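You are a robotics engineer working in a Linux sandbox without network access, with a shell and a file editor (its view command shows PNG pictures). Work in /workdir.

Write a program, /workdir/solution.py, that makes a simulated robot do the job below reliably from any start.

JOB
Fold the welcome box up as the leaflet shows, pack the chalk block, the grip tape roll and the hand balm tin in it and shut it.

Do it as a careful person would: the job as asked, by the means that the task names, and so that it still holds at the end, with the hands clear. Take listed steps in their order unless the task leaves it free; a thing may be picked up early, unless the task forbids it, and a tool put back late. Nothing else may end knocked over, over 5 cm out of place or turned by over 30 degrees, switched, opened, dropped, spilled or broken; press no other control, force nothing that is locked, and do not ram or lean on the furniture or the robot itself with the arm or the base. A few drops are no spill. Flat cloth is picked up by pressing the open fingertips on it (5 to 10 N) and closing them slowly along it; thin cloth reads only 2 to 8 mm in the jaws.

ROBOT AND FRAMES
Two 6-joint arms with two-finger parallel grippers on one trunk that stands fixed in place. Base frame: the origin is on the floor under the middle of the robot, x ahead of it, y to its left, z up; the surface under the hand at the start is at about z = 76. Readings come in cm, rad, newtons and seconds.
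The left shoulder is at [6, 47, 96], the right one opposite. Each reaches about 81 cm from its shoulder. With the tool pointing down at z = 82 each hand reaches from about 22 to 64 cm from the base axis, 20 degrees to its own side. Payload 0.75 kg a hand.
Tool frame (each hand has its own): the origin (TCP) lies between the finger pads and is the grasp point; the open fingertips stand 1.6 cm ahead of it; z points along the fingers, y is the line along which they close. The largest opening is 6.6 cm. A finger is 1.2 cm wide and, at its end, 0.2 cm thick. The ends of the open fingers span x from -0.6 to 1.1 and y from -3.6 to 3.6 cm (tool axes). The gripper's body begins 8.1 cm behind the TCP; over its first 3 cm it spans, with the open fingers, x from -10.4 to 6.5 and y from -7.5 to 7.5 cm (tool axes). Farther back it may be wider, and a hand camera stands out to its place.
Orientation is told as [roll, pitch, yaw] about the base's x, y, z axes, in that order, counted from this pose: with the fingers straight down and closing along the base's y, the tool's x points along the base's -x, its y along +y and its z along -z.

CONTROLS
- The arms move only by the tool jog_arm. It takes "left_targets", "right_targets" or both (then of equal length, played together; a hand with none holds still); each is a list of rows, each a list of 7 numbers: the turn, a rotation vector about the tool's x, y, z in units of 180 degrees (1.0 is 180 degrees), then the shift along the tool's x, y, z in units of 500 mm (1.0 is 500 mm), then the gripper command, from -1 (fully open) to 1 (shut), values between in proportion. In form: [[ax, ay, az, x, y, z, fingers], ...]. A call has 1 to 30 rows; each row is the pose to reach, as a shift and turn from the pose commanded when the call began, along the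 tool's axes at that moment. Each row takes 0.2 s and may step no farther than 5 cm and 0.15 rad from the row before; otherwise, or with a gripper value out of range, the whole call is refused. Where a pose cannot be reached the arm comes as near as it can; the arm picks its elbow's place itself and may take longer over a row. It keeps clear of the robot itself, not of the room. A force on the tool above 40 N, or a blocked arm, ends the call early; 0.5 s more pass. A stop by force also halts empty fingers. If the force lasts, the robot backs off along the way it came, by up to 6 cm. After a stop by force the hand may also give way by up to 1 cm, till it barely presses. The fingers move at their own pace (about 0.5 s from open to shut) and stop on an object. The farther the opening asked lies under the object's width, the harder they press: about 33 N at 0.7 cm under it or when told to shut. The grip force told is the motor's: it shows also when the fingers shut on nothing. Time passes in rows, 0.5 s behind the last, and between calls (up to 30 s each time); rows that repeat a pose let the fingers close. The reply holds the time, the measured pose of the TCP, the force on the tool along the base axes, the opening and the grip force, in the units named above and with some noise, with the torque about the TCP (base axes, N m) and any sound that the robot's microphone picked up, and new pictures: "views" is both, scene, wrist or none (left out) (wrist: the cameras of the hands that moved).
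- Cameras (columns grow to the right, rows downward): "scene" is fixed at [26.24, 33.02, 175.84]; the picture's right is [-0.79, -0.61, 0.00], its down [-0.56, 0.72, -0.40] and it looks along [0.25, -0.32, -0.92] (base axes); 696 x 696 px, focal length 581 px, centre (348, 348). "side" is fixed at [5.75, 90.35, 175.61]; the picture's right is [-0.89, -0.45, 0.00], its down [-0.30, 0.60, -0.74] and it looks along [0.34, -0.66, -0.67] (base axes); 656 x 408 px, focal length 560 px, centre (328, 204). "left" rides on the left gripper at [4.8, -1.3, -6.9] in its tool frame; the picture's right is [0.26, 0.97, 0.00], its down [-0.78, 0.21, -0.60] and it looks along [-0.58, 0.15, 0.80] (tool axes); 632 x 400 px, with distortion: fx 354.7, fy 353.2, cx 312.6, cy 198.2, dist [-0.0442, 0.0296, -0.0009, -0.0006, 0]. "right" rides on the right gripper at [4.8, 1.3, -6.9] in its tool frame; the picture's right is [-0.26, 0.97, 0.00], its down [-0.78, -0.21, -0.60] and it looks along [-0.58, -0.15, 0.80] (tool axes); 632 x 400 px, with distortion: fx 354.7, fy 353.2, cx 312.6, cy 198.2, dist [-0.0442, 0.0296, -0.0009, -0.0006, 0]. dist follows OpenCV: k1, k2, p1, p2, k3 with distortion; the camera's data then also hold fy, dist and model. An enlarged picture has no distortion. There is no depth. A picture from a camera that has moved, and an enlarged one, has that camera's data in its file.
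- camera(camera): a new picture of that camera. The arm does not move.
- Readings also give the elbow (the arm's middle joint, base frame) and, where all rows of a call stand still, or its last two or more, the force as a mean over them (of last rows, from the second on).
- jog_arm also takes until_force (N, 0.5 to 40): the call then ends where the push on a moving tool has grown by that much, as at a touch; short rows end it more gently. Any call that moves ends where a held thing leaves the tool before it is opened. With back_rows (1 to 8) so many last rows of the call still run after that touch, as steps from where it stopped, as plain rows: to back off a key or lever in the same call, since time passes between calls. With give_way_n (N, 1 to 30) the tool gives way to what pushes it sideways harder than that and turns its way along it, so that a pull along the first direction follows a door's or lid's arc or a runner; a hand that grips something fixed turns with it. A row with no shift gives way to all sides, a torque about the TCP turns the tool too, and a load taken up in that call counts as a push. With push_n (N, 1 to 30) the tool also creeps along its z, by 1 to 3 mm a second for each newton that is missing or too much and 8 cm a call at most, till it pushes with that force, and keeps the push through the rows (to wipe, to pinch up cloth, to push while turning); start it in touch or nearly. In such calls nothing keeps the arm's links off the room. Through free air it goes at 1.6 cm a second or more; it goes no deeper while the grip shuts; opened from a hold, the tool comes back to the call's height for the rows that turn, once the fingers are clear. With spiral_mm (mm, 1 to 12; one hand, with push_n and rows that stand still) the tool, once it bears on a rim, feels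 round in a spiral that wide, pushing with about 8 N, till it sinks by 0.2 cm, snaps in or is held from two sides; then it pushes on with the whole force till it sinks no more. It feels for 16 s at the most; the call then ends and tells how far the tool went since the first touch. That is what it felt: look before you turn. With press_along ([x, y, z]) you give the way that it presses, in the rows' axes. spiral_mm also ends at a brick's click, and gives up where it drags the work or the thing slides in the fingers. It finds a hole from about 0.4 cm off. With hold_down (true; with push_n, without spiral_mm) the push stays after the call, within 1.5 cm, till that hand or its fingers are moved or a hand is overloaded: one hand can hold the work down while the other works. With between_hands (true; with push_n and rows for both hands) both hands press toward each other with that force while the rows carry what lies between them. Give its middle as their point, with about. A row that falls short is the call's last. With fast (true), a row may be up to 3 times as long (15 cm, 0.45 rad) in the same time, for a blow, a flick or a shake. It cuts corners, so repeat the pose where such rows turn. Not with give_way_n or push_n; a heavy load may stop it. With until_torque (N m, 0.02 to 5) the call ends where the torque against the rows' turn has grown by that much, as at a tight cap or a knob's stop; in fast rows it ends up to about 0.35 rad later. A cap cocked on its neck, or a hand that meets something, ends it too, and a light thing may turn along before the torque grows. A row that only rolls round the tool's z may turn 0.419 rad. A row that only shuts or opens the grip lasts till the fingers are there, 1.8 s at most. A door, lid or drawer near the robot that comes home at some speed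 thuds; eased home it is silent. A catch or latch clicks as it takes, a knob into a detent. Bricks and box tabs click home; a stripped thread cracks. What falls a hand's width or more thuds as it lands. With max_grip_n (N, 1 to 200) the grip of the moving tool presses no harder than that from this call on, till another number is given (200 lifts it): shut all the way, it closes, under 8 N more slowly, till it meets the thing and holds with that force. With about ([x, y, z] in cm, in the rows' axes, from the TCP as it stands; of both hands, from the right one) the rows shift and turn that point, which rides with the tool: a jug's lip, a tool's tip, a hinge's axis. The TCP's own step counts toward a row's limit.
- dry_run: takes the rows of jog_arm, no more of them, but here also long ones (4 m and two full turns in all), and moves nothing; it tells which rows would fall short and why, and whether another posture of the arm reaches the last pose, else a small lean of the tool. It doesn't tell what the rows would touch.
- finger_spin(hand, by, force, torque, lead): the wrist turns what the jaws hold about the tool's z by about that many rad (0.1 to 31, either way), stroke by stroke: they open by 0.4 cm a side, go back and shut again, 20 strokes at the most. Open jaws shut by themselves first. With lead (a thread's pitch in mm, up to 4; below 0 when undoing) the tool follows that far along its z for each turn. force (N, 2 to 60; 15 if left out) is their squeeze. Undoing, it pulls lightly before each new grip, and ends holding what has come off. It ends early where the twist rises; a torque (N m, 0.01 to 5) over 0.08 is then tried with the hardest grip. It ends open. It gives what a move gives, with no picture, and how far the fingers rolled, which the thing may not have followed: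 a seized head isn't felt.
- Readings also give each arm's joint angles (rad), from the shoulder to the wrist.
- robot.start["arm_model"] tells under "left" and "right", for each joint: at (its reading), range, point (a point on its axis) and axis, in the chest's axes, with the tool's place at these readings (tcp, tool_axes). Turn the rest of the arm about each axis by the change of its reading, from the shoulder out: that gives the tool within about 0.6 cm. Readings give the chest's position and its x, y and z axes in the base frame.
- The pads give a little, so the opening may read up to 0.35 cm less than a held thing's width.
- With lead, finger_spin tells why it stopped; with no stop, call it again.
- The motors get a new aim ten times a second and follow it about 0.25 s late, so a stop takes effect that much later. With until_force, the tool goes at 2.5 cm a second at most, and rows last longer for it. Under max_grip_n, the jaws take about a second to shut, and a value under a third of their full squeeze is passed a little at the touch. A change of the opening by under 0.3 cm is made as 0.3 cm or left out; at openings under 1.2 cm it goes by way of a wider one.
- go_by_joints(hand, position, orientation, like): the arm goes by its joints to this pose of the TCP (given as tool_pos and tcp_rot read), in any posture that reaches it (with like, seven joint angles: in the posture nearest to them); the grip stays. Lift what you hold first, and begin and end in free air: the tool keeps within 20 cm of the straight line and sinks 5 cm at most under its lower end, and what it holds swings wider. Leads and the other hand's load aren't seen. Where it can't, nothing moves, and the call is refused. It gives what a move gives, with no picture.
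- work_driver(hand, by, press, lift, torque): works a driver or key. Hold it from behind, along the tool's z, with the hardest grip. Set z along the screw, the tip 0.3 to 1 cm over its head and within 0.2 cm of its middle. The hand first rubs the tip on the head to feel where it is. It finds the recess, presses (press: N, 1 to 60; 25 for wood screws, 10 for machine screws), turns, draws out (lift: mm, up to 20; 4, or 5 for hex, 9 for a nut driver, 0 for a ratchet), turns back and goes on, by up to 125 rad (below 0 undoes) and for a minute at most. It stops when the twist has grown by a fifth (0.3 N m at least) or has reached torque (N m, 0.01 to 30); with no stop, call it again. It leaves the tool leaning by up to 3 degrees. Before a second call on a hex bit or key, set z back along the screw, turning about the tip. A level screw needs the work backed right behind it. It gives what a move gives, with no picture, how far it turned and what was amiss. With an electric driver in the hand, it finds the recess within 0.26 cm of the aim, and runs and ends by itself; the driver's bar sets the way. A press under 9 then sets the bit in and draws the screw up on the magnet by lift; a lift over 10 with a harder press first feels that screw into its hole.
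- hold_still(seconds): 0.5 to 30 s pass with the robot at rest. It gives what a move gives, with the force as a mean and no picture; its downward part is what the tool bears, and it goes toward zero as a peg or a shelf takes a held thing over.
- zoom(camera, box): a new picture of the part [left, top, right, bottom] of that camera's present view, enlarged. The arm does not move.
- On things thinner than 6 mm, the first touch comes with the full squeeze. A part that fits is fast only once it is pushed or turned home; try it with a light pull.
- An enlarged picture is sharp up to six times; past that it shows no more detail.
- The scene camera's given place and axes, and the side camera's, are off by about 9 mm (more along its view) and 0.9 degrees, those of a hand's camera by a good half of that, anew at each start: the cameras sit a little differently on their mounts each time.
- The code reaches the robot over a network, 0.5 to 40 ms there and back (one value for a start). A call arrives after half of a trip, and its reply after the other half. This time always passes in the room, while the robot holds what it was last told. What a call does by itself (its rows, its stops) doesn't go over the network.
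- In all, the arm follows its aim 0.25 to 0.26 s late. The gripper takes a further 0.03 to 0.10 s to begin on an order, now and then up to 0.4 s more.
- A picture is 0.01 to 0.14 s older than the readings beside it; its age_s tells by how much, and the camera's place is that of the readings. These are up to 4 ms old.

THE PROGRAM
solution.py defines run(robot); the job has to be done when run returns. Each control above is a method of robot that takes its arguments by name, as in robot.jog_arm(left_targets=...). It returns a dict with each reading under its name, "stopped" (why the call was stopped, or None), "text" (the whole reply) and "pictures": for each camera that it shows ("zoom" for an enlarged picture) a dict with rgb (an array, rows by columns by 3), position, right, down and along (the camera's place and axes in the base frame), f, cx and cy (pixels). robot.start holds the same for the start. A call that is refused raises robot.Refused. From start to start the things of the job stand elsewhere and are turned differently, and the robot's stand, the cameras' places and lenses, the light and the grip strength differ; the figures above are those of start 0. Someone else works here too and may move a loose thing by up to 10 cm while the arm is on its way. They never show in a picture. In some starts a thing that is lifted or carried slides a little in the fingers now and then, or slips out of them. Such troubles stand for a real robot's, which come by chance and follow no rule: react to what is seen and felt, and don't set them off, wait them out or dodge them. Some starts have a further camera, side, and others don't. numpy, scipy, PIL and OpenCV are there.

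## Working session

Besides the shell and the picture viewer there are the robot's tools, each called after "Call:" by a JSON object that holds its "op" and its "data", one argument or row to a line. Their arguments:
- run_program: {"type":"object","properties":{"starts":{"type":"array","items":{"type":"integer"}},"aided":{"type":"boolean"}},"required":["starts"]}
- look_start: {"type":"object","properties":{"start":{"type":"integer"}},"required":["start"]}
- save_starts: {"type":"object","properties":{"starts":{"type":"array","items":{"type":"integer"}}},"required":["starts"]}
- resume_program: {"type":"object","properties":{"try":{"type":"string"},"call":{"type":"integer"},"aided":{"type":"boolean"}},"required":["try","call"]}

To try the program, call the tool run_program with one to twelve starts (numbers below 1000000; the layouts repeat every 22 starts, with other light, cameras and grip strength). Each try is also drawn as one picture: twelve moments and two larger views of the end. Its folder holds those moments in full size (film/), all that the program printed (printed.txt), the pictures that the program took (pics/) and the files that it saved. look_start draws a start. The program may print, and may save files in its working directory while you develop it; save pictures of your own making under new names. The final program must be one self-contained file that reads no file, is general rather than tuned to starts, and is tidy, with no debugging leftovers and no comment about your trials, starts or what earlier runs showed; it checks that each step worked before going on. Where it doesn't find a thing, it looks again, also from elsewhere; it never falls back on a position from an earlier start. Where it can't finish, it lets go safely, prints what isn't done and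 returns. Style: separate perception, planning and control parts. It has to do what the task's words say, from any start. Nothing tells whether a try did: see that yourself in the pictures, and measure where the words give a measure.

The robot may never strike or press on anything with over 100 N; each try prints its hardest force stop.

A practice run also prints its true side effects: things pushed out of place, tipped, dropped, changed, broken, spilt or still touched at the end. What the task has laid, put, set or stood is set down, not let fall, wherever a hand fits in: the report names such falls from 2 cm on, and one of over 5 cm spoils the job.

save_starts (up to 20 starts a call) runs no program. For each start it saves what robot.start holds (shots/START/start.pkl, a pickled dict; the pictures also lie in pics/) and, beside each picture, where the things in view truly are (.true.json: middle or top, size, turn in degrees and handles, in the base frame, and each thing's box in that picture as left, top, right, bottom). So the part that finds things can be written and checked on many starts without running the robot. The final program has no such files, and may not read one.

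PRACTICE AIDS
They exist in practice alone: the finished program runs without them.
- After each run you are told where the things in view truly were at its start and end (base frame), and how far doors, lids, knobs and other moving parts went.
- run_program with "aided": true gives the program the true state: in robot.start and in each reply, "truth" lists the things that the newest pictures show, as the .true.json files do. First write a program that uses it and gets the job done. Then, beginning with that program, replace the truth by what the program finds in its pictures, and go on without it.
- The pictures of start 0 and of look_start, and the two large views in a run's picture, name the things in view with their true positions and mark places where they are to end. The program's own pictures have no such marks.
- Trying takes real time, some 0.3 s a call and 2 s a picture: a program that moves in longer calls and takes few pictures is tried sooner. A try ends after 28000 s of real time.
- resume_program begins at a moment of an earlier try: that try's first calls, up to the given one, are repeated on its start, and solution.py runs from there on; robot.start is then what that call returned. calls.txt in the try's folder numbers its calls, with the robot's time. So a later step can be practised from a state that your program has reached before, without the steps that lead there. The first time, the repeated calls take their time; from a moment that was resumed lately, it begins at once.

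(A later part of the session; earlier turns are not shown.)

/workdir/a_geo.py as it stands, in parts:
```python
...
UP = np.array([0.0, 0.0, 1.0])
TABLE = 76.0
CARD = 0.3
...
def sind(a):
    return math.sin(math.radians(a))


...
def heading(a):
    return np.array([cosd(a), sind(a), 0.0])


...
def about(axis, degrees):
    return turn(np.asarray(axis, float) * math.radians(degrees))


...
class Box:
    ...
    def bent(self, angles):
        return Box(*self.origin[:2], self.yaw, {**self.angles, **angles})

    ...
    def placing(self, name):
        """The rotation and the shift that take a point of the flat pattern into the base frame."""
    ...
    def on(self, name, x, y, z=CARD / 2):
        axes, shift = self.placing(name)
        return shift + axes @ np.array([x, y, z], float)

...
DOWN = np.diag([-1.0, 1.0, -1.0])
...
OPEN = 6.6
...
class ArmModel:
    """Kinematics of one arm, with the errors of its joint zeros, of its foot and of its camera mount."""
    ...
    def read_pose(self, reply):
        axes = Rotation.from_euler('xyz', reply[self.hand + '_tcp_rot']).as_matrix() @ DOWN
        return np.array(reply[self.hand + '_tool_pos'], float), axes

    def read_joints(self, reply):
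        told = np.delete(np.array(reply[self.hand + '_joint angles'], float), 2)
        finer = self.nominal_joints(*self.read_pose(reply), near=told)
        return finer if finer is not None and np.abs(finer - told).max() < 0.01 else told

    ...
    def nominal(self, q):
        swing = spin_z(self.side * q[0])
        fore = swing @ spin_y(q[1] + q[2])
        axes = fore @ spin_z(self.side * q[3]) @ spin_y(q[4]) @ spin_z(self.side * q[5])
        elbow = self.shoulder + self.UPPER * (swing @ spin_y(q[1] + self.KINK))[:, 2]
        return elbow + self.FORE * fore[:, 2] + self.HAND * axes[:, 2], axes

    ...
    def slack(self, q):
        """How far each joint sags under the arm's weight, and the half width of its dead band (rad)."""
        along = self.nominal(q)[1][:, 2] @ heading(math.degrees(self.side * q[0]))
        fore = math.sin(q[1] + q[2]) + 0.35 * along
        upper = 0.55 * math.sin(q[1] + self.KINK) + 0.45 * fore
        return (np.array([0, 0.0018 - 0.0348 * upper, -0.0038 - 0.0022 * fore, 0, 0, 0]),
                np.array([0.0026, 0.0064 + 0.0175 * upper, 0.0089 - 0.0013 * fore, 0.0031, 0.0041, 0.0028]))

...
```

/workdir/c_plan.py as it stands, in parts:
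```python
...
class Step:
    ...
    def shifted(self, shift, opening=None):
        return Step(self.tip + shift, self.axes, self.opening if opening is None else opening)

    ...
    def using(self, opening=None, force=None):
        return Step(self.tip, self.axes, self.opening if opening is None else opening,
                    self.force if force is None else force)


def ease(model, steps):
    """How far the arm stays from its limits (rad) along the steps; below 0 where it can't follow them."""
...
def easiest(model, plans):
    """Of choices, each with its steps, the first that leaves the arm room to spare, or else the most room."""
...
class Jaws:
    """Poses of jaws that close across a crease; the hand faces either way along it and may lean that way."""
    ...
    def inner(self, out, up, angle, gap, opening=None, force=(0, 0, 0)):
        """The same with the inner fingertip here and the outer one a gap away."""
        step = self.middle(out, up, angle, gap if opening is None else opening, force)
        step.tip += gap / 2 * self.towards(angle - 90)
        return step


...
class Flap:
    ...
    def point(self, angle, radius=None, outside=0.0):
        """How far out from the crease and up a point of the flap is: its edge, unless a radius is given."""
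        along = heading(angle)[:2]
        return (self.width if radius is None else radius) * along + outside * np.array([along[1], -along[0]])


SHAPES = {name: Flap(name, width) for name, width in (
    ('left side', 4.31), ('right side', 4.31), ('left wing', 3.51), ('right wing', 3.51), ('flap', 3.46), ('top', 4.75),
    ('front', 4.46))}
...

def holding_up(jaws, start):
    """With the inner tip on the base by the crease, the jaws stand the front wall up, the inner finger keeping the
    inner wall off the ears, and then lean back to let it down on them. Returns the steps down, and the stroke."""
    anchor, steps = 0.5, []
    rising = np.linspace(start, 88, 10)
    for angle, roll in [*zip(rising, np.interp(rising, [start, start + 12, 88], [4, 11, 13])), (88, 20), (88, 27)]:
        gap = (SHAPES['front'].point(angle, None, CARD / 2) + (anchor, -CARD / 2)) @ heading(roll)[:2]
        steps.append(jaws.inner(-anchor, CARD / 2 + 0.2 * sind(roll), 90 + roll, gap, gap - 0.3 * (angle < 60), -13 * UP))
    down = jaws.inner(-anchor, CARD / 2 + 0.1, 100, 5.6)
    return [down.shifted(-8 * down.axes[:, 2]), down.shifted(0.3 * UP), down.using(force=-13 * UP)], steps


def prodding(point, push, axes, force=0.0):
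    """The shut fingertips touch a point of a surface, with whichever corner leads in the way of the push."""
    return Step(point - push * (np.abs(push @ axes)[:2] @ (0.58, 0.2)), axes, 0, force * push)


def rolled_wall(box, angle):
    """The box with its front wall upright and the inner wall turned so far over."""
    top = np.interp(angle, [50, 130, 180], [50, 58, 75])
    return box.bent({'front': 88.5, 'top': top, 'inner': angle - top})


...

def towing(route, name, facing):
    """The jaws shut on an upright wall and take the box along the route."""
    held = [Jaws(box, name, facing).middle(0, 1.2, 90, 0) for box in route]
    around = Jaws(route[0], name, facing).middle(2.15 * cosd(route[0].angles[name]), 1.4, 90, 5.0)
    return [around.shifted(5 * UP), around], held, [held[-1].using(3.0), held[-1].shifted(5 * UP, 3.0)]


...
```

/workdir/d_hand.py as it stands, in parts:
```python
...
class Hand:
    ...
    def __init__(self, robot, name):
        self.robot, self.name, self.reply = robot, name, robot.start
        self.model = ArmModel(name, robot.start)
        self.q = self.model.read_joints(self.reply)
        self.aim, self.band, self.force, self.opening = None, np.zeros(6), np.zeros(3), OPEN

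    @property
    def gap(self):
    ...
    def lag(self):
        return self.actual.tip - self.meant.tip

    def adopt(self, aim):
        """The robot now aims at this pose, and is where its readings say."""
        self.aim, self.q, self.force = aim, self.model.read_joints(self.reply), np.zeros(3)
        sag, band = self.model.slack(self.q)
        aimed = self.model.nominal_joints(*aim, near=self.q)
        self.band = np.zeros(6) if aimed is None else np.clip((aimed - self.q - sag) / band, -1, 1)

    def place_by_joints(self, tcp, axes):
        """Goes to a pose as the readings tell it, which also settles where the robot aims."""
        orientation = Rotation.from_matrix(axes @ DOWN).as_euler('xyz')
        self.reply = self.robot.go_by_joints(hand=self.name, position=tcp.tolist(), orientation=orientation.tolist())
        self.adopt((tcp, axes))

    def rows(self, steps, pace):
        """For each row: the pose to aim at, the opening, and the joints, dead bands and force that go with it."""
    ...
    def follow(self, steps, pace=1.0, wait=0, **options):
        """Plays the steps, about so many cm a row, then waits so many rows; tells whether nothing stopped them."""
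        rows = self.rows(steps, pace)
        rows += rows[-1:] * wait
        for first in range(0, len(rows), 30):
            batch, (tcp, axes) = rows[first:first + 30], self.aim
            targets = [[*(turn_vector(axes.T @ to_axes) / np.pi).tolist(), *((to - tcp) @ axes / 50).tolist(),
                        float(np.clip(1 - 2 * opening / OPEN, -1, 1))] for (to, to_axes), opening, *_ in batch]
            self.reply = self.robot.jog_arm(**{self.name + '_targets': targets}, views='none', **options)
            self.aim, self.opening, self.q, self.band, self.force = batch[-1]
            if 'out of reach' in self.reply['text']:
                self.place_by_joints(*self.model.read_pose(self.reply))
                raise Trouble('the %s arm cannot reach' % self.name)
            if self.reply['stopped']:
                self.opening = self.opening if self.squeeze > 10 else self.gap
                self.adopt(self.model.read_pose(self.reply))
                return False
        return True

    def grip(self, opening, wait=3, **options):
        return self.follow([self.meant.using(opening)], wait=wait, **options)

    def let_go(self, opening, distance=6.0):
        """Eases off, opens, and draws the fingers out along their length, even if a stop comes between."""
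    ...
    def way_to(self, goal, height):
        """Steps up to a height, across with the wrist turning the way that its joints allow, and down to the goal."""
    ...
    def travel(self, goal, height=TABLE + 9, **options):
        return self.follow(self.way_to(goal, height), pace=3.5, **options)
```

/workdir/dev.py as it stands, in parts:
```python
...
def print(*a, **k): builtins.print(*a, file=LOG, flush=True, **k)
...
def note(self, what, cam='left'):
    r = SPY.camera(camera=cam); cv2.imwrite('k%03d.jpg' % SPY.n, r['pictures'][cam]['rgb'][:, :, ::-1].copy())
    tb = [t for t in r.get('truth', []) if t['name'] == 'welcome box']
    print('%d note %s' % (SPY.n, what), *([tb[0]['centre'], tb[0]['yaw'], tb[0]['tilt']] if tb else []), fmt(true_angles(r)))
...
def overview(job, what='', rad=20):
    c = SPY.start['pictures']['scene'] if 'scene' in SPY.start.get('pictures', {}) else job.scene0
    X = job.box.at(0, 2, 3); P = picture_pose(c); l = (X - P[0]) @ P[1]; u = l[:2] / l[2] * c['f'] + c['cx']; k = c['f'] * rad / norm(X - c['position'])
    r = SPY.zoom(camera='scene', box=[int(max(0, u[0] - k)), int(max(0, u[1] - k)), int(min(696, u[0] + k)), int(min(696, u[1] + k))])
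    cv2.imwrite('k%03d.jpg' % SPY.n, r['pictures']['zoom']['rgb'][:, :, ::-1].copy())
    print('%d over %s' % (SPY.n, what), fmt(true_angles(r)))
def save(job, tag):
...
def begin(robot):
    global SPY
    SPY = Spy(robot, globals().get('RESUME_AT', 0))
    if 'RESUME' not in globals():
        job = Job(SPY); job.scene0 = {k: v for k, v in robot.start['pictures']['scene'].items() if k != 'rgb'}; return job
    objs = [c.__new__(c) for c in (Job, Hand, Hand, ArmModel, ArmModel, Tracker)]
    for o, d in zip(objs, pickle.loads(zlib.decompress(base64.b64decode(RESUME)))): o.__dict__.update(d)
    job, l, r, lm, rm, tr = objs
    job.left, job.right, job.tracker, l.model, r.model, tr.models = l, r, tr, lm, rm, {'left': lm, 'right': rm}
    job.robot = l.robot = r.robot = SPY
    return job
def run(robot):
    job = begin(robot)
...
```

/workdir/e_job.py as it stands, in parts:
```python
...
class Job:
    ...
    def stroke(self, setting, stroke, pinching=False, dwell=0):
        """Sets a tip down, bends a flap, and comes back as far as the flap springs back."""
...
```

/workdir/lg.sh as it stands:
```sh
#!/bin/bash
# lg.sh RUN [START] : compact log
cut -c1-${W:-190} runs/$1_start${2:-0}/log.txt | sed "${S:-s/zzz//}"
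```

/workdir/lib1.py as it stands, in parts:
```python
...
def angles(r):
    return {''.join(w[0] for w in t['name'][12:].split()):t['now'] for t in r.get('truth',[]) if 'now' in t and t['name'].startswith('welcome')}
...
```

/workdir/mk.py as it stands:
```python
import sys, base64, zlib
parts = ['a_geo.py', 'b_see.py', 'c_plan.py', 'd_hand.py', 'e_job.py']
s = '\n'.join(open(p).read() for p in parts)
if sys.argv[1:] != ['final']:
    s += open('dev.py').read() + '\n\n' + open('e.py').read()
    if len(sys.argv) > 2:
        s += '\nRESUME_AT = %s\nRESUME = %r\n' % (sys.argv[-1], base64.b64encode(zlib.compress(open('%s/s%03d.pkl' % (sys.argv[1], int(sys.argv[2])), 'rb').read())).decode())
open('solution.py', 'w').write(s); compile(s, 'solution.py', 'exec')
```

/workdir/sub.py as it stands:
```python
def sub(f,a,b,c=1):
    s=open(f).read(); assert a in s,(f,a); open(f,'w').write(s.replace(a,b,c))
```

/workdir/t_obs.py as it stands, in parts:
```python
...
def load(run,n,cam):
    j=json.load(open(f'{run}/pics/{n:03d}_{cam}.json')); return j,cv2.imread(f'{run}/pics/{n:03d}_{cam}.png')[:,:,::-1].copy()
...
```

```bash
cd /workdir; S='s/[rl]be=[0-9]* *//g' ./lg.sh 049
```

```text
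(35, 25) 0.29798836261267014
   318 l lag [0.07 0.02 0.07] F [3.4, -0.5, 4.4] w 5.54 gf 0.0
   319 l lag [ 0.05  0.06 -0.02] F [-13.1, 8.9, 26.6] w 3.67 gf 1.5
   320 l lag [-0.01  0.1  -0.06] F [9.5, -7.0, 14.3] w 3.35 gf 0.1
321 note hold [39.6, 22.1, 76.2] 5.0 0 front=55 top=77 rfe=81 lfe=81 rs=81 ls=80 
   322 l lag [ 0.03 -0.11 -0.01] F [10.1, -8.1, 13.6] w 3.31 gf 0.1
323 note hold [39.6, 22.1, 76.2] 5.0 0 front=58 top=77 rfe=82 lfe=81 rs=81 ls=80 
   324 l lag [ 0.04 -0.2  -0.02] F [12.0, -8.7, 13.6] w 2.81 gf 0.5
325 note hold [39.6, 22.0, 76.1] 5.0 0 front=66 top=77 rfe=84 lfe=83 rs=80 ls=79 
  >> 326 stopped in row 3 (left hand): the held thing left the tool; the commanded pose is now the measured one
   326 l lag [0. 0. 0.] F [8.0, -3.4, 3.2] w 2.05 gf 3.8
327 note hold [39.6, 22.0, 76.1] 5.0 0 front=77 top=62 rfe=86 inner=-2 lfe=86 rs=79 ls=78 
   328 l lag [ 0.03 -0.14 -0.02] F [9.2, -7.8, 3.1] w 2.23 gf 0.1
329 note hold [39.6, 22.2, 76.1] 5.0 0 front=80 top=67 rfe=90 lfe=91 rs=79 ls=78 
   330 l lag [-0.02 -0.04 -0.03] F [10.3, -7.8, 5.4] w 2.63 gf 0.1
331 note hold [39.6, 22.3, 76.1] 5.0 0 front=80 top=71 rfe=93 lfe=94 rs=79 ls=79 
   332 r lag [ 0.04 -0.05  0.49] F [-8.1, -21.3, 1.5] w 0.0 gf 23.2
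333 note near [39.6, 22.3, 76.1] 5.0 0 front=80 top=71 rfe=93 lfe=94 rs=79 ls=79 
   334 r lag [-0.04 -0.47 -0.65] F [-2.2, -5.5, 11.8] w 0.0 gf 22.8
335 note pressed [39.6, 22.3, 76.1] 5.0 0 front=79 top=79 rfe=94 lfe=95 ls=81 rs=82 
   336 l lag [ 0.21 -0.05  1.  ] F [13.4, -6.6, -7.4] w 5.51 gf 0.1
   337 l lag [ 0.34 -0.15  1.1 ] F [-1.0, -0.5, -7.0] w 5.51 gf 0.0
338 note let go [39.5, 24.4, 76.2] 5.0 0 lfe=79 top=106 front=40 rfe=79 ls=84 rs=84 
   340 l lag [ 0.36 -0.13  0.85] F [2.7, -1.4, 4.9] w 4.03 gf 0.0
341 note on it [39.5, 24.4, 76.2] 5.0 0 lfe=79 top=108 rfe=79 front=38 ls=84 rs=84 
   342 l lag [0.35 0.06 0.36] F [1.8, -1.3, 3.6] w 4.36 gf 0.1
343 note squeeze [39.5, 24.4, 76.2] 5.0 0 lfe=79 rfe=79 top=108 front=38 rs=85 ls=85 
   344 l lag [0.25 0.08 0.38] F [3.1, -2.3, 4.7] w 4.64 gf 0.1
345 note squeeze [39.5, 24.4, 76.2] 5.0 0 lfe=79 rfe=79 top=108 front=37 rs=85 ls=85 
   346 l lag [0.28 0.05 0.34] F [1.2, -1.4, 4.7] w 4.36 gf 0.0
347 note squeeze [39.5, 24.5, 76.2] 5.0 0 lfe=79 rfe=79 top=108 front=37 rs=85 ls=85 
   348 r lag [0.04 0.11 0.88] F [7.0, 17.1, -3.4] w 0.0 gf 22.6
   349 l lag [ 0.34 -0.08  0.59] F [1.9, -0.9, 4.2] w 3.46 gf 0.1
350 note squeeze [39.5, 24.5, 76.2] 4.0 0 rfe=77 top=95 front=40 rs=83 lfe=77 ls=82 
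   351 l lag [ 0.52 -0.4   0.93] F [-3.8, 1.9, 3.6] w 2.92 gf 0.0
352 note squeeze [39.5, 24.5, 76.2] 5.0 0 rfe=76 top=94 front=38 rs=82 lfe=76 ls=82 
   353 l lag [ 0.52 -0.36  1.28] F [-15.5, 10.8, 5.0] w 2.12 gf 1.4
354 note squeeze [39.3, 24.8, 77.1] 5.0 8 rfe=75 top=92 front=39 rs=81 lfe=75 ls=81 
   355 l lag [ 0.5  -0.28  1.43] F [-15.4, 10.6, 3.6] w 1.62 gf 1.9
356 note squeeze [39.1, 24.7, 77.9] 6.0 14 rfe=71 top=91 front=39 rs=77 lfe=72 ls=78 back=-2 
   357 l lag [ 0.55 -0.29  1.49] F [-15.9, 11.5, 4.5] w 1.19 gf 12.0
358 note squeeze [39.0, 24.5, 78.6] 7.0 20 rfe=70 inner=-4 top=91 front=43 rs=74 lfe=73 ls=77 
   359 l lag [ 0.55 -0.38  1.51] F [-3.3, 4.3, 4.9] w 1.04 gf 32.4
360 note squeezed [39.0, 24.4, 78.8] 7.0 22 rfe=71 inner=-6 top=89 front=45 rs=73 lfe=74 ls=76 
   361 l lag [ 0.42 -0.27  1.18] F [0.6, -1.4, -6.4] w 2.95 gf 0.2
   362 l lag [ 0.19 -0.13  0.81] F [-15.7, 9.0, -2.2] w 2.95 gf 0.2
363 note left [39.8, 23.2, 76.2] 6.0 0 rfe=69 top=84 front=43 rs=73 lfe=72 ls=76 
== SAVED 363 x
```

```bash
cd /workdir
python3 - <<'E'
from sub import sub
s=open('c_plan.py').read()
a=s.index('def holding_up'); b=s.index('def prodding')
s=s[:a]+'''def holding_up(jaws, start):
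    """The inner tip stays on the base, leaning back out of the inner wall's way, while the outer finger stands the
    front wall up. Returns the steps down to the card, and those of the stroke."""
    def corner(angle):
        return SHAPES['front'].point(angle, None, CARD / 2) - (0, CARD / 2)

    anchor, steps = OPEN - 0.3 - corner(start)[0], []
    for angle, roll in np.linspace((start, 0), (86, 40), 12):
        gap = (corner(angle) + (anchor, 0)) @ heading(roll)[:2]
        steps.append(jaws.inner(-anchor, CARD / 2 + 0.2 * sind(roll), 90 + roll, gap, gap - 0.3 * (roll < 20), -13 * UP))
    down = jaws.inner(-anchor, CARD / 2 + 0.1, 92, OPEN)
    return [down.shifted(5.5 * UP), down.shifted(0.3 * UP), down.using(force=-13 * UP)], steps


'''+s[b:]
a=s.index('def rolled_wall'); b=s.index('def towing')
s=s[:a]+'''def rolled_wall(box, angle, front=90):
    """The box with its front wall upright and the inner wall turned so far over."""
    return box.bent({'front': front, 'top': min(angle, 90), 'inner': max(angle - 90, 0)})


def pressing_over(box, tilt, lean):
    """Shut fingertips press the inner wall down near its edge: level, which lets the ears slip back under it, and
    on over them."""
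    axes = box.axes @ about([1, 0, 0], tilt) @ about([0, 1, 0], -lean) @ about(UP, 90) @ DOWN
    steps = []
    for angle, force in ((62, 0), (75, 1), (85, 1.5), (94, 2), (84, 0), (94, 2), (84, 0), (94, 2), (104, 4), (114, 4), (124, 4), (134, 3)):
        wall = rolled_wall(box, angle, 85)
        steps.append(prodding(wall.on('inner', -5.0, -15.75, 0), wall.placing('inner')[0][:, 2], axes, force))
    return steps


def squeezing(box, jaws):
    """The inner fingertip takes the inner wall on down while the outer finger closes in on the front wall."""
    steps = []
    for angle in np.linspace(128, 180, 10):
        tip = rolled_wall(box, angle).on('inner', 0, -15.1, 0) - jaws.pivot
        gap = CARD / 2 - tip @ jaws.out + np.interp(angle, [128, 140], [0.5, 0])
        steps.append(jaws.inner(tip @ jaws.out, tip[2], 90, gap))
    return [steps[0].shifted(4 * UP, steps[0].opening + 1), steps[0].shifted(0.5 * UP)], steps


'''+s[b:]
open('c_plan.py','w').write(s)
sub('d_hand.py', """                self.adopt(self.model.read_pose(self.reply))
                return False""", """                self.adopt(self.model.read_pose(self.reply))
                self.jarred = True
                return False""")
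sub('d_hand.py', """        self.adopt((tcp, axes))
""", """        self.adopt((tcp, axes))
        self.jarred = False
""")
sub('d_hand.py', """np.zeros(6), np.zeros(3), OPEN
""", """np.zeros(6), np.zeros(3), OPEN
        self.jarred = False
""")
sub('d_hand.py', """        return self.follow(self.way_to(goal, height), pace=3.5, **options)""", """        if self.jarred:
            self.follow(self.way_to(goal, height)[:1], pace=2.0, wait=1)
            self.place_by_joints(*self.aim)
        return self.follow(self.way_to(goal, height), pace=3.5, **options)""")
sub('dev.py', "    job.robot = l.robot = r.robot = SPY\n", "    job.robot = l.robot = r.robot = SPY\n    for h in (l, r): h.__dict__.setdefault('jarred', False)\n")
E
cat > e.py <<'E'
def trial(job):
    job.tracker.loose = []
    left, right, box = job.left, job.right, job.box
    jaws = Jaws(box, 'front', 1, 20, -2.3)
    setting, holding = holding_up(jaws, box.angles['front'])
    plans = {(tilt, lean): pressing_over(box, tilt, lean) for tilt in range(10, 50, 5) for lean in (25, 32)}
    c = easiest(right.model, plans); pressing = plans[c]; print(c, ease(right.model, pressing))
    right.travel(pressing[0].shifted(-9 * pressing[0].axes[:, 2], 0), TABLE + 18)
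    left.travel(setting[0], box.height + 2)
    left.follow(setting[1:2], pace=1.5)
    left.follow(setting[2:] + holding[:1], pace=0.5, wait=2, max_grip_n=8)
    left.follow(holding, pace=0.5, wait=1); job.note('held')
    for step in pressing:
        right.follow([step], pace=0.5, wait=1); job.note('pressing')
    if right.lag[2] > 1.0: return
    left.let_go(OPEN, 5); job.note('let go')
    around, squeeze = squeezing(box, Jaws(box, 'front', 1, 20, -4.5))
    left.travel(around[0], TABLE + 7)
    left.follow(around[1:], wait=1, max_grip_n=200)
    for i in range(0, len(squeeze), 2):
        left.follow(squeeze[i:i + 2], pace=0.4, wait=1); job.note('squeeze')
        if i == 2:
            right.follow([pressing[-1].shifted(-12 * pressing[-1].axes[:, 2])], pace=1.5)
    left.grip(0, wait=4); job.note('squeezed')
    left.let_go(3.0); job.note('left')
    save(job, 'x')
E
python3 mk.py runs/045_start0 315
```

```text
(no output)
```

Call:
{"op": "resume_program", "data": {
  "try": "045_start0",
  "call": 315,
  "aided": true
}}

```text
start 0: the program ran to its end; ended at 871 s after 30 calls; force stops 0; side effects: welcome is still touched; welcome front is still touched; welcome inner is still touched; welcome left side is still touched; picture: runs/050_start0/film.png
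truly, at the start (base frame, cm): welcome box middle [43.4, 12.1, 76.1], turned -54.0 degrees; chalk block middle [54.4, -19.2, 78.3], turned 165.0 degrees; welcome box inside top [43.6, 12.2, 76.3], turned -54.0 degrees; grip tape roll middle [45.9, -16.3, 78.1], turned 161.0 degrees; hand balm tin middle [37.3, -13.4, 78.1], turned 161.0 degrees; welcome box left front ear middle [29.4, 15.1, 76.1], turned to -0.0 degrees (shut 90.0, open 0.0); welcome box inner wall middle [31.9, 3.6, 76.1], turned to 0.0 degrees (shut 90.0, open 0.0); welcome box wall top middle [33.9, 5.1, 76.1], turned to 0.0 degrees (shut 90.0, open 0.0); goods board middle [45.9, -16.3, 76.4], turned 161.0 degrees; welcome box front wall middle [35.9, 6.6, 76.1], turned to -0.0 degrees (shut 90.0, open 0.0); welcome box right front ear middle [42.1, -2.3, 76.1], turned to -0.0 degrees (shut 90.0, open 0.0); welcome box left side middle [37.0, 20.8, 76.1], turned to 0.0 degrees (shut 90.0, open 0.0); table box left latch middle [58.7, -32.7, 87.9], turned to 148.0 degrees (shut 0.0, open 150.0); welcome box right side middle [49.8, 3.4, 76.1], turned to -0.0 degrees (shut 90.0, open 0.0); welcome box left back ear middle [44.5, 26.3, 76.1], turned to 0.0 degrees (shut 90.0, open 0.0); welcome box back wall middle [51.0, 17.6, 76.1], turned to -0.0 degrees (shut 90.0, open 0.0)
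truly, at the end (base frame, cm): welcome box middle [39.6, 22.0, 76.1], turned 5.0 degrees; chalk block middle [54.4, -19.2, 78.3], turned 165.0 degrees; welcome box inside top [39.5, 22.2, 76.3], turned 5.0 degrees; grip tape roll middle [45.9, -16.3, 78.1], turned 161.0 degrees; hand balm tin middle [37.3, -13.4, 78.1], turned 161.0 degrees; welcome box inner wall middle [40.0, 17.4, 79.6], turned to 16.2 degrees (shut 90.0, open 0.0); welcome box right front ear middle [46.1, 15.8, 78.3], turned to 89.4 degrees (shut 90.0, open 0.0); welcome box wall top middle [40.2, 15.1, 80.4], turned to 98.7 degrees (shut 90.0, open 0.0); welcome box left front ear middle [34.3, 14.7, 78.2], turned to 89.5 degrees (shut 90.0, open 0.0); welcome box front wall middle [40.2, 14.8, 78.3], turned to 87.4 degrees (shut 90.0, open 0.0); welcome box left side middle [31.0, 21.3, 78.3], turned to 91.4 degrees (shut 90.0, open 0.0); welcome box right side middle [48.2, 22.8, 78.3], turned to 90.3 degrees (shut 90.0, open 0.0); welcome box left back ear middle [32.6, 29.1, 78.2], turned to 71.5 degrees (shut 90.0, open 0.0); welcome box right back ear middle [45.2, 30.2, 78.3], turned to 71.3 degrees (shut 90.0, open 0.0); welcome box back wall middle [38.7, 31.3, 76.1], turned to 0.0 degrees (shut 90.0, open 0.0); welcome box left lid wing middle [28.2, 39.5, 76.2], turned to 0.9 degrees (shut 90.0, open 0.0)
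truly, parts that move: welcome box left front ear turns from 90 (shut) to 0 (open) degrees: -0 at the start, -0 to 105.4 on the way, 89.5 at the end; welcome box inner wall turns from 90 (shut) to 0 (open) degrees: 0 at the start, -0.4 to 16.5 on the way, 16.2 at the end; welcome box wall top turns from 90 (shut) to 0 (open) degrees: 0 at the start, 0 to 98.7 on the way, 98.7 at the end; welcome box front wall turns from 90 (shut) to 0 (open) degrees: -0 at the start, -0 to 87.5 on the way, 87.4 at the end; welcome box right front ear turns from 90 (shut) to 0 (open) degrees: -0 at the start, -0 to 103.6 on the way, 89.4 at the end; welcome box left side turns from 90 (shut) to 0 (open) degrees: 0 at the start, 0 to 91.4 on the way, 91.4 at the end; table box left latch turns from 0 (shut) to 150 (open) degrees: 148 at the start, 148 to 148 on the way, 148 at the end; welcome box right side turns from 90 (shut) to 0 (open) degrees: -0 at the start, -0 to 90.4 on the way, 90.3 at the end
```

```bash
cd /workdir; S='s/[rl]be=[0-9]* *//g' ./lg.sh 050
```

```text
(45, 32) 0.19032227749965305
   318 l lag [-0.01 -0.    0.06] F [2.1, -2.7, 4.5] w 6.59 gf 0.1
   319 l lag [-0.01  0.22 -0.05] F [-12.5, 10.0, 27.2] w 6.01 gf 2.8
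   320 l lag [-0.02  0.02 -0.03] F [2.1, -1.3, 27.3] w 5.36 gf 0.1
321 note held [39.6, 22.1, 76.1] 5.0 0 rfe=102 top=72 front=86 rs=80 lfe=104 ls=80 
   322 r lag [ 0.03 -0.12 -0.24] F [-4.8, -18.0, 5.4] w 0.0 gf 23.4
323 note pressing [39.6, 22.1, 76.1] 5.0 0 rfe=102 top=72 front=86 lfe=104 rs=80 ls=80 
   324 r lag [-0.02 -0.23 -0.34] F [-4.9, -18.4, 7.7] w 0.0 gf 23.3
325 note pressing [39.6, 22.1, 76.1] 5.0 0 rfe=104 top=76 front=87 lfe=105 ls=82 rs=83 
   326 r lag [-0.1  -0.14 -0.31] F [-4.6, -17.4, 7.1] w 0.0 gf 22.5
327 note pressing [39.6, 22.1, 76.1] 5.0 0 inner=2 rfe=101 top=86 front=88 lfe=104 ls=87 rs=87 
   328 r lag [-0.15 -0.13 -0.51] F [-4.4, -15.3, 8.3] w 0.0 gf 23.5
329 note pressing [39.6, 22.1, 76.1] 5.0 0 inner=4 rfe=93 top=97 front=88 lfe=98 ls=91 rs=90 
   330 r lag [ 0.03 -0.13  0.06] F [2.9, 16.2, -8.3] w 0.0 gf 23.0
331 note pressing [39.6, 22.1, 76.1] 5.0 0 rfe=89 top=94 front=87 lfe=89 ls=89 rs=89 
   332 r lag [-0.2  -0.1  -0.58] F [-4.9, -17.5, 7.6] w 0.0 gf 23.2
333 note pressing [39.6, 22.1, 76.1] 5.0 0 inner=4 rfe=89 top=97 front=87 lfe=89 ls=90 rs=90 
   334 r lag [-0.06 -0.06  0.07] F [6.0, 20.1, -10.0] w 0.0 gf 23.1
335 note pressing [39.6, 22.1, 76.1] 5.0 0 rfe=89 top=94 front=87 lfe=89 ls=90 rs=90 
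   336 r lag [-0.29 -0.03 -0.62] F [-4.3, -17.6, 7.5] w 0.0 gf 23.1
337 note pressing [39.6, 22.0, 76.1] 5.0 0 inner=6 rfe=89 top=97 front=88 lfe=89 ls=90 rs=90 
   338 r lag [-0.27 -0.16 -0.76] F [-4.2, -11.1, 10.0] w 0.0 gf 22.9
339 note pressing [39.6, 22.0, 76.1] 5.0 0 inner=16 rfe=89 top=98 lfe=89 front=88 ls=90 rs=90 
   340 r lag [-0.15 -0.06 -0.17] F [-5.1, -10.3, 13.7] w 0.0 gf 22.9
341 note pressing [39.6, 22.0, 76.1] 5.0 0 inner=16 rfe=89 top=99 lfe=90 front=88 ls=90 rs=90 
   342 r lag [-0.02  0.14  0.38] F [-0.9, 6.5, 13.6] w 0.0 gf 23.1
343 note pressing [39.6, 22.0, 76.1] 5.0 0 inner=16 rfe=89 top=99 lfe=90 front=87 ls=91 rs=90 
   344 r lag [-0.03  0.41  1.  ] F [0.8, 9.5, 10.7] w 0.0 gf 23.2
345 note pressing [39.6, 22.0, 76.1] 5.0 0 inner=16 rfe=89 top=99 lfe=90 front=87 ls=91 rs=90 
```

```bash
cd /workdir
python3 - <<'E'
from sub import sub
sub('c_plan.py', "((62, 0), (75, 1), (85, 1.5), (94, 2), (84, 0), (94, 2), (84, 0), (94, 2), (104, 4), (114, 4), (124, 4), (134, 3))", "((62, 0), (80, 1), (94, 1.5), (84, 0), (94, 1.5), (84, 0), (94, 1.5), (107, 4))")
sub('c_plan.py', "np.linspace(128, 180, 10):", "np.linspace(108, 180, 13):")
sub('c_plan.py', "np.interp(angle, [128, 140], [0.5, 0])", "np.interp(angle, [108, 126], [0.7, 0.1])")
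sub('e.py', """    for step in pressing:
        right.follow([step], pace=0.5, wait=1); job.note('pressing')
    if right.lag[2] > 1.0: return
""", """    right.follow(pressing, pace=0.3, wait=1); job.note('pressing')
""")
sub('e.py', "    save(job, 'x')", "    save(job, 'x'); overview(job)")
E
python3 mk.py runs/045_start0 315
```

```text
(no output)
```

Call:
{"op": "resume_program", "data": {
  "try": "045_start0",
  "call": 315,
  "aided": true
}}

```text
start 0: the program ran to its end; ended at 892 s after 35 calls; force stops 0; side effects: none; picture: runs/051_start0/film.png
truly, at the start (base frame, cm): welcome box middle [43.4, 12.1, 76.1], turned -54.0 degrees; chalk block middle [54.4, -19.2, 78.3], turned 165.0 degrees; welcome box inside top [43.6, 12.2, 76.3], turned -54.0 degrees; grip tape roll middle [45.9, -16.3, 78.1], turned 161.0 degrees; hand balm tin middle [37.3, -13.4, 78.1], turned 161.0 degrees; welcome box left front ear middle [29.4, 15.1, 76.1], turned to -0.0 degrees (shut 90.0, open 0.0); welcome box inner wall middle [31.9, 3.6, 76.1], turned to 0.0 degrees (shut 90.0, open 0.0); welcome box wall top middle [33.9, 5.1, 76.1], turned to 0.0 degrees (shut 90.0, open 0.0); goods board middle [45.9, -16.3, 76.4], turned 161.0 degrees; welcome box front wall middle [35.9, 6.6, 76.1], turned to -0.0 degrees (shut 90.0, open 0.0); welcome box right front ear middle [42.1, -2.3, 76.1], turned to -0.0 degrees (shut 90.0, open 0.0); welcome box left side middle [37.0, 20.8, 76.1], turned to 0.0 degrees (shut 90.0, open 0.0); table box left latch middle [58.7, -32.7, 87.9], turned to 148.0 degrees (shut 0.0, open 150.0); welcome box right side middle [49.8, 3.4, 76.1], turned to -0.0 degrees (shut 90.0, open 0.0); welcome box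 left back ear middle [44.5, 26.3, 76.1], turned to 0.0 degrees (shut 90.0, open 0.0); welcome box back wall middle [51.0, 17.6, 76.1], turned to -0.0 degrees (shut 90.0, open 0.0)
truly, at the end (base frame, cm): welcome box middle [40.4, 21.7, 76.1], turned 5.0 degrees; chalk block middle [54.4, -19.2, 78.3], turned 165.0 degrees; welcome box inside top [40.4, 21.8, 76.3], turned 5.0 degrees; grip tape roll middle [45.9, -16.3, 78.1], turned 161.0 degrees; hand balm tin middle [37.3, -13.4, 78.1], turned 161.0 degrees; welcome box right front ear middle [47.1, 15.1, 78.5], turned to 83.9 degrees (shut 90.0, open 0.0); welcome box inner wall middle [41.0, 14.4, 80.6], turned to 29.0 degrees (shut 90.0, open 0.0); welcome box wall top middle [41.2, 12.1, 79.8], turned to 82.0 degrees (shut 90.0, open 0.0); welcome box right side middle [49.2, 22.4, 78.3], turned to 85.9 degrees (shut 90.0, open 0.0); welcome box front wall middle [41.1, 13.2, 77.8], turned to 51.4 degrees (shut 90.0, open 0.0); welcome box left front ear middle [34.9, 14.1, 78.5], turned to 83.9 degrees (shut 90.0, open 0.0); welcome box left side middle [31.6, 21.0, 78.3], turned to 85.9 degrees (shut 90.0, open 0.0); welcome box right back ear middle [46.3, 29.8, 78.4], turned to 71.3 degrees (shut 90.0, open 0.0); welcome box back wall middle [39.6, 31.0, 76.1], turned to 0.0 degrees (shut 90.0, open 0.0); welcome box left back ear middle [33.3, 28.7, 78.4], turned to 71.5 degrees (shut 90.0, open 0.0); welcome box right lid wing middle [48.7, 40.8, 76.2], turned to 0.1 degrees (shut 90.0, open 0.0)
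truly, parts that move: welcome box left front ear turns from 90 (shut) to 0 (open) degrees: -0 at the start, -0 to 102.4 on the way, 83.9 at the end; welcome box inner wall turns from 90 (shut) to 0 (open) degrees: 0 at the start, -0.4 to 60 on the way, 29 at the end; welcome box wall top turns from 90 (shut) to 0 (open) degrees: 0 at the start, 0 to 98.6 on the way, 82 at the end; welcome box front wall turns from 90 (shut) to 0 (open) degrees: -0 at the start, -0 to 88.5 on the way, 51.4 at the end; welcome box right front ear turns from 90 (shut) to 0 (open) degrees: -0 at the start, -0 to 101 on the way, 83.9 at the end; welcome box left side turns from 90 (shut) to 0 (open) degrees: 0 at the start, 0 to 90.5 on the way, 85.9 at the end; table box left latch turns from 0 (shut) to 150 (open) degrees: 148 at the start, 148 to 148 on the way, 148 at the end; welcome box right side turns from 90 (shut) to 0 (open) degrees: -0 at the start, -0 to 90.5 on the way, 85.9 at the end
```

```bash
cd /workdir; S='s/[rl]be=[0-9]* *//g' ./lg.sh 051
```

```text
(45, 32) 0.21713383536824918
   318 l lag [-0.01 -0.    0.02] F [2.0, -2.7, 4.4] w 6.59 gf 0.1
   319 l lag [ 0.01  0.15 -0.03] F [-16.4, 13.1, 26.6] w 6.12 gf 1.6
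   320 l lag [ 0.01 -0.02  0.01] F [-2.7, 0.0, 27.9] w 5.36 gf 4.5
321 note held [39.6, 22.0, 76.1] 5.0 0 rfe=100 top=72 front=85 rs=80 lfe=102 ls=79 
   323 r lag [-0.08 -0.14 -0.54] F [-1.9, -5.8, 10.0] w 0.0 gf 23.3
324 note pressing [39.6, 22.0, 76.1] 5.0 0 inner=17 rfe=90 lfe=90 top=98 front=87 ls=90 rs=90 
   325 l lag [-0.16 -0.1  -0.08] F [10.4, -4.5, -8.2] w 6.59 gf 0.1
   326 l lag [ 0.08  0.09 -0.03] F [0.6, -0.7, -7.6] w 6.59 gf 0.1
327 note let go [39.5, 22.1, 76.1] 6.0 0 lfe=90 ls=90 inner=18 top=98 rs=90 front=87 rfe=90 
   329 l lag [0.01 0.01 0.02] F [2.8, -1.9, 4.5] w 4.36 gf 0.1
   330 l lag [ 0.01  0.03 -0.04] F [0.9, -1.0, 4.9] w 4.07 gf 0.0
331 note squeeze [39.5, 22.1, 76.1] 6.0 0 rfe=89 lfe=89 top=98 ls=90 inner=17 front=87 rs=90 
   332 l lag [ 0.05 -0.02  0.41] F [1.0, -1.2, 8.8] w 3.53 gf 4.2
333 note squeeze [39.5, 22.1, 76.1] 6.0 0 rfe=89 lfe=89 top=98 ls=90 inner=20 front=87 rs=90 
   334 r lag [0.04 0.06 0.08] F [4.6, 15.0, -5.9] w 0.0 gf 22.9
   335 l lag [ 0.14 -0.08  0.57] F [-14.6, 10.9, 8.4] w 3.1 gf 2.5
336 note squeeze [39.6, 22.0, 76.1] 6.0 0 rfe=90 top=98 inner=29 front=88 rs=90 lfe=90 ls=90 
  >> 337 stopped in row 3 (left hand): the held thing left the tool; the commanded pose is now the measured one
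   337 l lag [0. 0. 0.] F [2.4, -0.7, 1.8] w 2.59 gf 0.7
338 note squeeze [39.6, 22.0, 76.1] 5.0 0 rfe=90 top=98 inner=46 front=88 rs=90 lfe=90 ls=90 
  >> 339 stopped in row 5 (left hand): the held thing left the tool; the commanded pose is now the measured one
   339 l lag [0. 0. 0.] F [2.3, -1.0, 0.4] w 2.09 gf 2.2
340 note squeeze [39.8, 21.9, 76.1] 5.0 0 rfe=90 top=98 inner=51 front=88 rs=90 lfe=90 ls=90 
  >> 341 stopped in row 3 (left hand): the held thing left the tool; the commanded pose is now the measured one
   341 l lag [0. 0. 0.] F [2.4, -1.9, 1.7] w 1.58 gf 33.3
342 note squeeze [39.8, 22.0, 76.2] 5.0 0 rfe=90 top=98 inner=60 front=88 rs=90 lfe=90 ls=90 
   343 l lag [ 0.51 -0.25  1.46] F [-17.8, 11.6, 3.5] w 1.58 gf 20.1
344 note squeeze [40.1, 21.6, 76.3] 4.0 1 rfe=90 top=98 inner=60 front=88 rs=90 lfe=90 ls=90 
   345 l lag [ 0.51 -0.26  1.45] F [-9.8, 6.3, 4.3] w 1.58 gf 33.2
346 note squeezed [40.1, 21.6, 76.3] 4.0 1 rfe=90 top=98 inner=60 front=88 rs=90 lfe=90 ls=90 
   347 l lag [ 0.49 -0.25  1.28] F [0.9, -0.2, -6.0] w 2.95 gf 0.0
   348 l lag [ 0.28 -0.13  1.2 ] F [-19.5, 12.2, -2.2] w 2.95 gf 0.1
349 note left [40.4, 21.7, 76.1] 5.0 0 rfe=84 inner=29 top=82 rs=86 front=51 lfe=84 ls=86 
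== SAVED 349 x
350 over  rfe=84 inner=29 top=82 rs=86 front=51 lfe=84 ls=86 
```

```bash
cd /workdir; cat > t3.py <<'E'
import pickle, sys
exec(open('a_geo.py').read())
np.set_printoptions(precision=2,suppress=True,linewidth=200)
start = pickle.load(open('shots/0/start.pkl','rb'))
M={h:ArmModel(h,start) for h in ('left','right')}
for r in sys.argv[1:]:
  for name,q,band,force,aim,qr,F,T in pickle.load(open('runs/%s/log.pkl'%r,'rb')):
    m=M[name]
    if name=='left': print(name[0],'aim-meas',aim[0]-m.nominal(qr)[0],'meas',m.nominal(qr)[0],'band',band,'sag',m.nominal(qr+m.slack(qr)[0])[0]-m.nominal(qr)[0])
E
python3 t3.py 051_start0 | tail -12; grep -n "" runs/051_start0/calls.txt | tail -16 | cut -c1-220
```

```text
l aim-meas [ 0.27 -0.24  0.56] meas [45.49 17.28 85.58] band [ 1.  1. -1. -1.  1.  1.] sag [ 0.35 -0.22  1.53]
l aim-meas [ 0.05 -0.11  0.23] meas [45.51 17.28 82.01] band [ 0.81  1.    1.   -0.65 -1.   -1.  ] sag [ 0.45 -0.28  1.53]
l aim-meas [0.18 0.06 0.29] meas [45.51 17.35 81.16] band [-1.    1.    1.   -0.75 -1.   -1.  ] sag [ 0.47 -0.3   1.53]
l aim-meas [ 0.15  0.12 -0.17] meas [45.54 17.36 81.06] band [-1.    1.    1.   -0.94 -1.   -1.  ] sag [ 0.48 -0.3   1.53]
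l aim-meas [ 0.24 -0.39  0.06] meas [45.64 17.12 80.73] band [ 1.  1. -1.  1. -1.  1.] sag [ 0.48 -0.3   1.54]
l aim-meas [0. 0. 0.] meas [45.67 16.71 80.22] band [0.   1.   0.72 0.   0.   0.  ] sag [ 0.5  -0.32  1.55]
l aim-meas [ 0.  0. -0.] meas [45.8  16.41 80.42] band [0.   1.   0.72 0.   0.   0.  ] sag [ 0.49 -0.31  1.57]
l aim-meas [ 0. -0.  0.] meas [45.79 16.38 80.43] band [ 0.    1.    0.72 -0.    0.    0.  ] sag [ 0.49 -0.31  1.57]
l aim-meas [-0.23 -0.16 -0.76] meas [46.08 16.01 80.75] band [ 1.  1. -1.  1.  1. -1.] sag [ 0.48 -0.31  1.6 ]
l aim-meas [-0.23 -0.15 -0.75] meas [46.08 16.   80.74] band [ 1.  1. -1.  1.  1. -1.] sag [ 0.48 -0.31  1.6 ]
l aim-meas [ 0.41 -0.26  1.67] meas [46.54 15.78 82.22] band [-1. -1. -1.  1.  1.  1.] sag [ 0.45 -0.29  1.62]
l aim-meas [ 0.11  0.12 -0.46] meas [48.27 16.16 87.81] band [-1.    1.   -1.   -0.81  1.    1.  ] sag [ 0.29 -0.18  1.69]
335:335 880.0 s jog_arm
336:336 880.0 s camera
337:337 881.7 s jog_arm
338:338 881.8 s camera
339:339 884.0 s jog_arm
340:340 884.0 s camera
341:341 885.1 s jog_arm
342:342 885.2 s camera
343:343 886.8 s jog_arm
344:344 886.8 s camera
345:345 888.4 s jog_arm
346:346 888.4 s camera
347:347 890.2 s jog_arm
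348:348 891.8 s jog_arm
349:349 891.8 s camera
350:350 891.9 s zoom
```

```bash
cd /workdir
python3 - <<'E'
from sub import sub
s=open('c_plan.py').read()
a=s.index('def squeezing'); b=s.index('def towing')
s=s[:a]+'''def squeezing(box, jaws):
    """The inner fingertip takes the inner wall on down, till the jaws can close on both walls.
    Returns the steps down to the wall, those that press it, and the steps with which the jaws then get a low hold."""
    steps = []
    for angle, force in zip(np.linspace(110, 143, 5), (0, 4, 6, 6, 6)):
        tip = rolled_wall(box, angle, 88).on('inner', 0, -15.6, 0) - jaws.pivot
        steps.append(jaws.inner(tip @ jaws.out, tip[2], 90, 4.8, force=-force * UP))
    low = steps[-1].shifted((TABLE + 0.95 - steps[-1].tip[2]) * UP, 2.6)
    return [steps[0].shifted(4 * UP), steps[0].shifted(0.5 * UP)], steps, low.using(force=-3 * UP)


'''+s[b:]
open('c_plan.py','w').write(s)
sub('d_hand.py', """                self.adopt(self.model.read_pose(self.reply))
""", """                q = self.model.read_joints(self.reply)
                self.adopt(self.model.nominal(q + self.model.slack(q)[0] * ('held thing' in self.reply['stopped'])))
""")
E
cat > e.py <<'E'
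def trial(job):
    job.tracker.loose = []
    left, right, box = job.left, job.right, job.box
    jaws = Jaws(box, 'front', 1, 20, -2.3)
    setting, holding = holding_up(jaws, box.angles['front'])
    plans = {(tilt, lean): pressing_over(box, tilt, lean) for tilt in range(10, 50, 5) for lean in (25, 32)}
    c = easiest(right.model, plans); pressing = plans[c]; print(c, ease(right.model, pressing))
    right.travel(pressing[0].shifted(-9 * pressing[0].axes[:, 2], 0), TABLE + 18)
    left.travel(setting[0], box.height + 2)
    left.follow(setting[1:2], pace=1.5)
    left.follow(setting[2:] + holding[:1], pace=0.5, wait=2, max_grip_n=8)
    left.follow(holding, pace=0.5, wait=1); job.note('held')
    right.follow(pressing, pace=0.3, wait=1); job.note('pressing')
    left.let_go(OPEN, 5); job.note('let go')
    around, squeeze, low = squeezing(box, Jaws(box, 'front', 1, 20, -2.3))
    left.travel(around[0], TABLE + 7)
    left.follow(around[1:] + squeeze[:2], pace=0.4, wait=1, max_grip_n=200); job.note('on it')
    right.follow([pressing[-1].shifted(-12 * pressing[-1].axes[:, 2])], pace=1.5); job.note('right off')
    left.follow(squeeze[2:], pace=0.3, wait=1); job.note('down')
    left.grip(low.opening); job.note('closed')
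    left.follow([low], pace=0.3, wait=1); job.note('low')
    left.grip(0, wait=6); job.note('squeezed')
    SPY.hold_still(seconds=3); job.note('held')
    left.grip(1.6); job.note('eased')
    left.let_go(3.0); job.note('left')
    save(job, 'x'); overview(job)
E
python3 mk.py runs/045_start0 315
```

```text
(no output)
```

Call:
{"op": "resume_program", "data": {
  "try": "045_start0",
  "call": 315,
  "aided": true
}}

```text
start 0: the program ran to its end; ended at 895 s after 33 calls; force stops 0; side effects: welcome front is still touched; welcome inner is still touched; picture: runs/052_start0/film.png
truly, at the start (base frame, cm): welcome box middle [43.4, 12.1, 76.1], turned -54.0 degrees; chalk block middle [54.4, -19.2, 78.3], turned 165.0 degrees; welcome box inside top [43.6, 12.2, 76.3], turned -54.0 degrees; grip tape roll middle [45.9, -16.3, 78.1], turned 161.0 degrees; hand balm tin middle [37.3, -13.4, 78.1], turned 161.0 degrees; welcome box left front ear middle [29.4, 15.1, 76.1], turned to -0.0 degrees (shut 90.0, open 0.0); welcome box inner wall middle [31.9, 3.6, 76.1], turned to 0.0 degrees (shut 90.0, open 0.0); welcome box wall top middle [33.9, 5.1, 76.1], turned to 0.0 degrees (shut 90.0, open 0.0); goods board middle [45.9, -16.3, 76.4], turned 161.0 degrees; welcome box front wall middle [35.9, 6.6, 76.1], turned to -0.0 degrees (shut 90.0, open 0.0); welcome box right front ear middle [42.1, -2.3, 76.1], turned to -0.0 degrees (shut 90.0, open 0.0); welcome box left side middle [37.0, 20.8, 76.1], turned to 0.0 degrees (shut 90.0, open 0.0); table box left latch middle [58.7, -32.7, 87.9], turned to 148.0 degrees (shut 0.0, open 150.0); welcome box right side middle [49.8, 3.4, 76.1], turned to -0.0 degrees (shut 90.0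, open 0.0); welcome box left back ear middle [44.5, 26.3, 76.1], turned to 0.0 degrees (shut 90.0, open 0.0); welcome box back wall middle [51.0, 17.6, 76.1], turned to -0.0 degrees (shut 90.0, open 0.0)
truly, at the end (base frame, cm): welcome box middle [41.4, 24.1, 79.4], turned 7.0 degrees; chalk block middle [54.4, -19.2, 78.3], turned 165.0 degrees; welcome box inside top [41.4, 24.3, 79.5], turned 7.0 degrees; grip tape roll middle [45.9, -16.3, 78.1], turned 161.0 degrees; hand balm tin middle [37.3, -13.4, 78.1], turned 161.0 degrees; welcome box wall top middle [42.6, 14.6, 83.9], turned to 70.6 degrees (shut 90.0, open 0.0); welcome box front wall middle [42.4, 15.7, 81.9], turned to 44.8 degrees (shut 90.0, open 0.0); welcome box inner wall middle [42.4, 16.1, 85.8], turned to 9.5 degrees (shut 90.0, open 0.0); welcome box right front ear middle [48.7, 17.7, 82.8], turned to 75.2 degrees (shut 90.0, open 0.0); welcome box left front ear middle [35.8, 16.2, 83.0], turned to 74.7 degrees (shut 90.0, open 0.0); welcome box right side middle [50.4, 25.4, 81.3], turned to 78.3 degrees (shut 90.0, open 0.0); welcome box left side middle [32.3, 23.3, 81.6], turned to 77.8 degrees (shut 90.0, open 0.0); welcome box right back ear middle [47.3, 32.7, 80.9], turned to 71.1 degrees (shut 90.0, open 0.0); welcome box back wall middle [40.3, 33.3, 78.3], turned to 0.3 degrees (shut 90.0, open 0.0); welcome box left back ear middle [33.7, 31.1, 81.2], turned to 71.3 degrees (shut 90.0, open 0.0); welcome box lid middle [39.3, 42.0, 77.3], turned to 0.5 degrees (shut 90.0, open 0.0)
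truly, parts that move: welcome box left front ear turns from 90 (shut) to 0 (open) degrees: -0 at the start, -0 to 102.8 on the way, 74.7 at the end; welcome box inner wall turns from 90 (shut) to 0 (open) degrees: 0 at the start, -0.4 to 23.5 on the way, 9.5 at the end; welcome box wall top turns from 90 (shut) to 0 (open) degrees: 0 at the start, 0 to 98.5 on the way, 70.6 at the end; welcome box front wall turns from 90 (shut) to 0 (open) degrees: -0 at the start, -0 to 87.5 on the way, 44.8 at the end; welcome box right front ear turns from 90 (shut) to 0 (open) degrees: -0 at the start, -0 to 101.4 on the way, 75.2 at the end; welcome box left side turns from 90 (shut) to 0 (open) degrees: 0 at the start, 0 to 90.4 on the way, 77.8 at the end; table box left latch turns from 0 (shut) to 150 (open) degrees: 148 at the start, 148 to 148 on the way, 148 at the end; welcome box right side turns from 90 (shut) to 0 (open) degrees: -0 at the start, -0 to 90.4 on the way, 78.3 at the end
```

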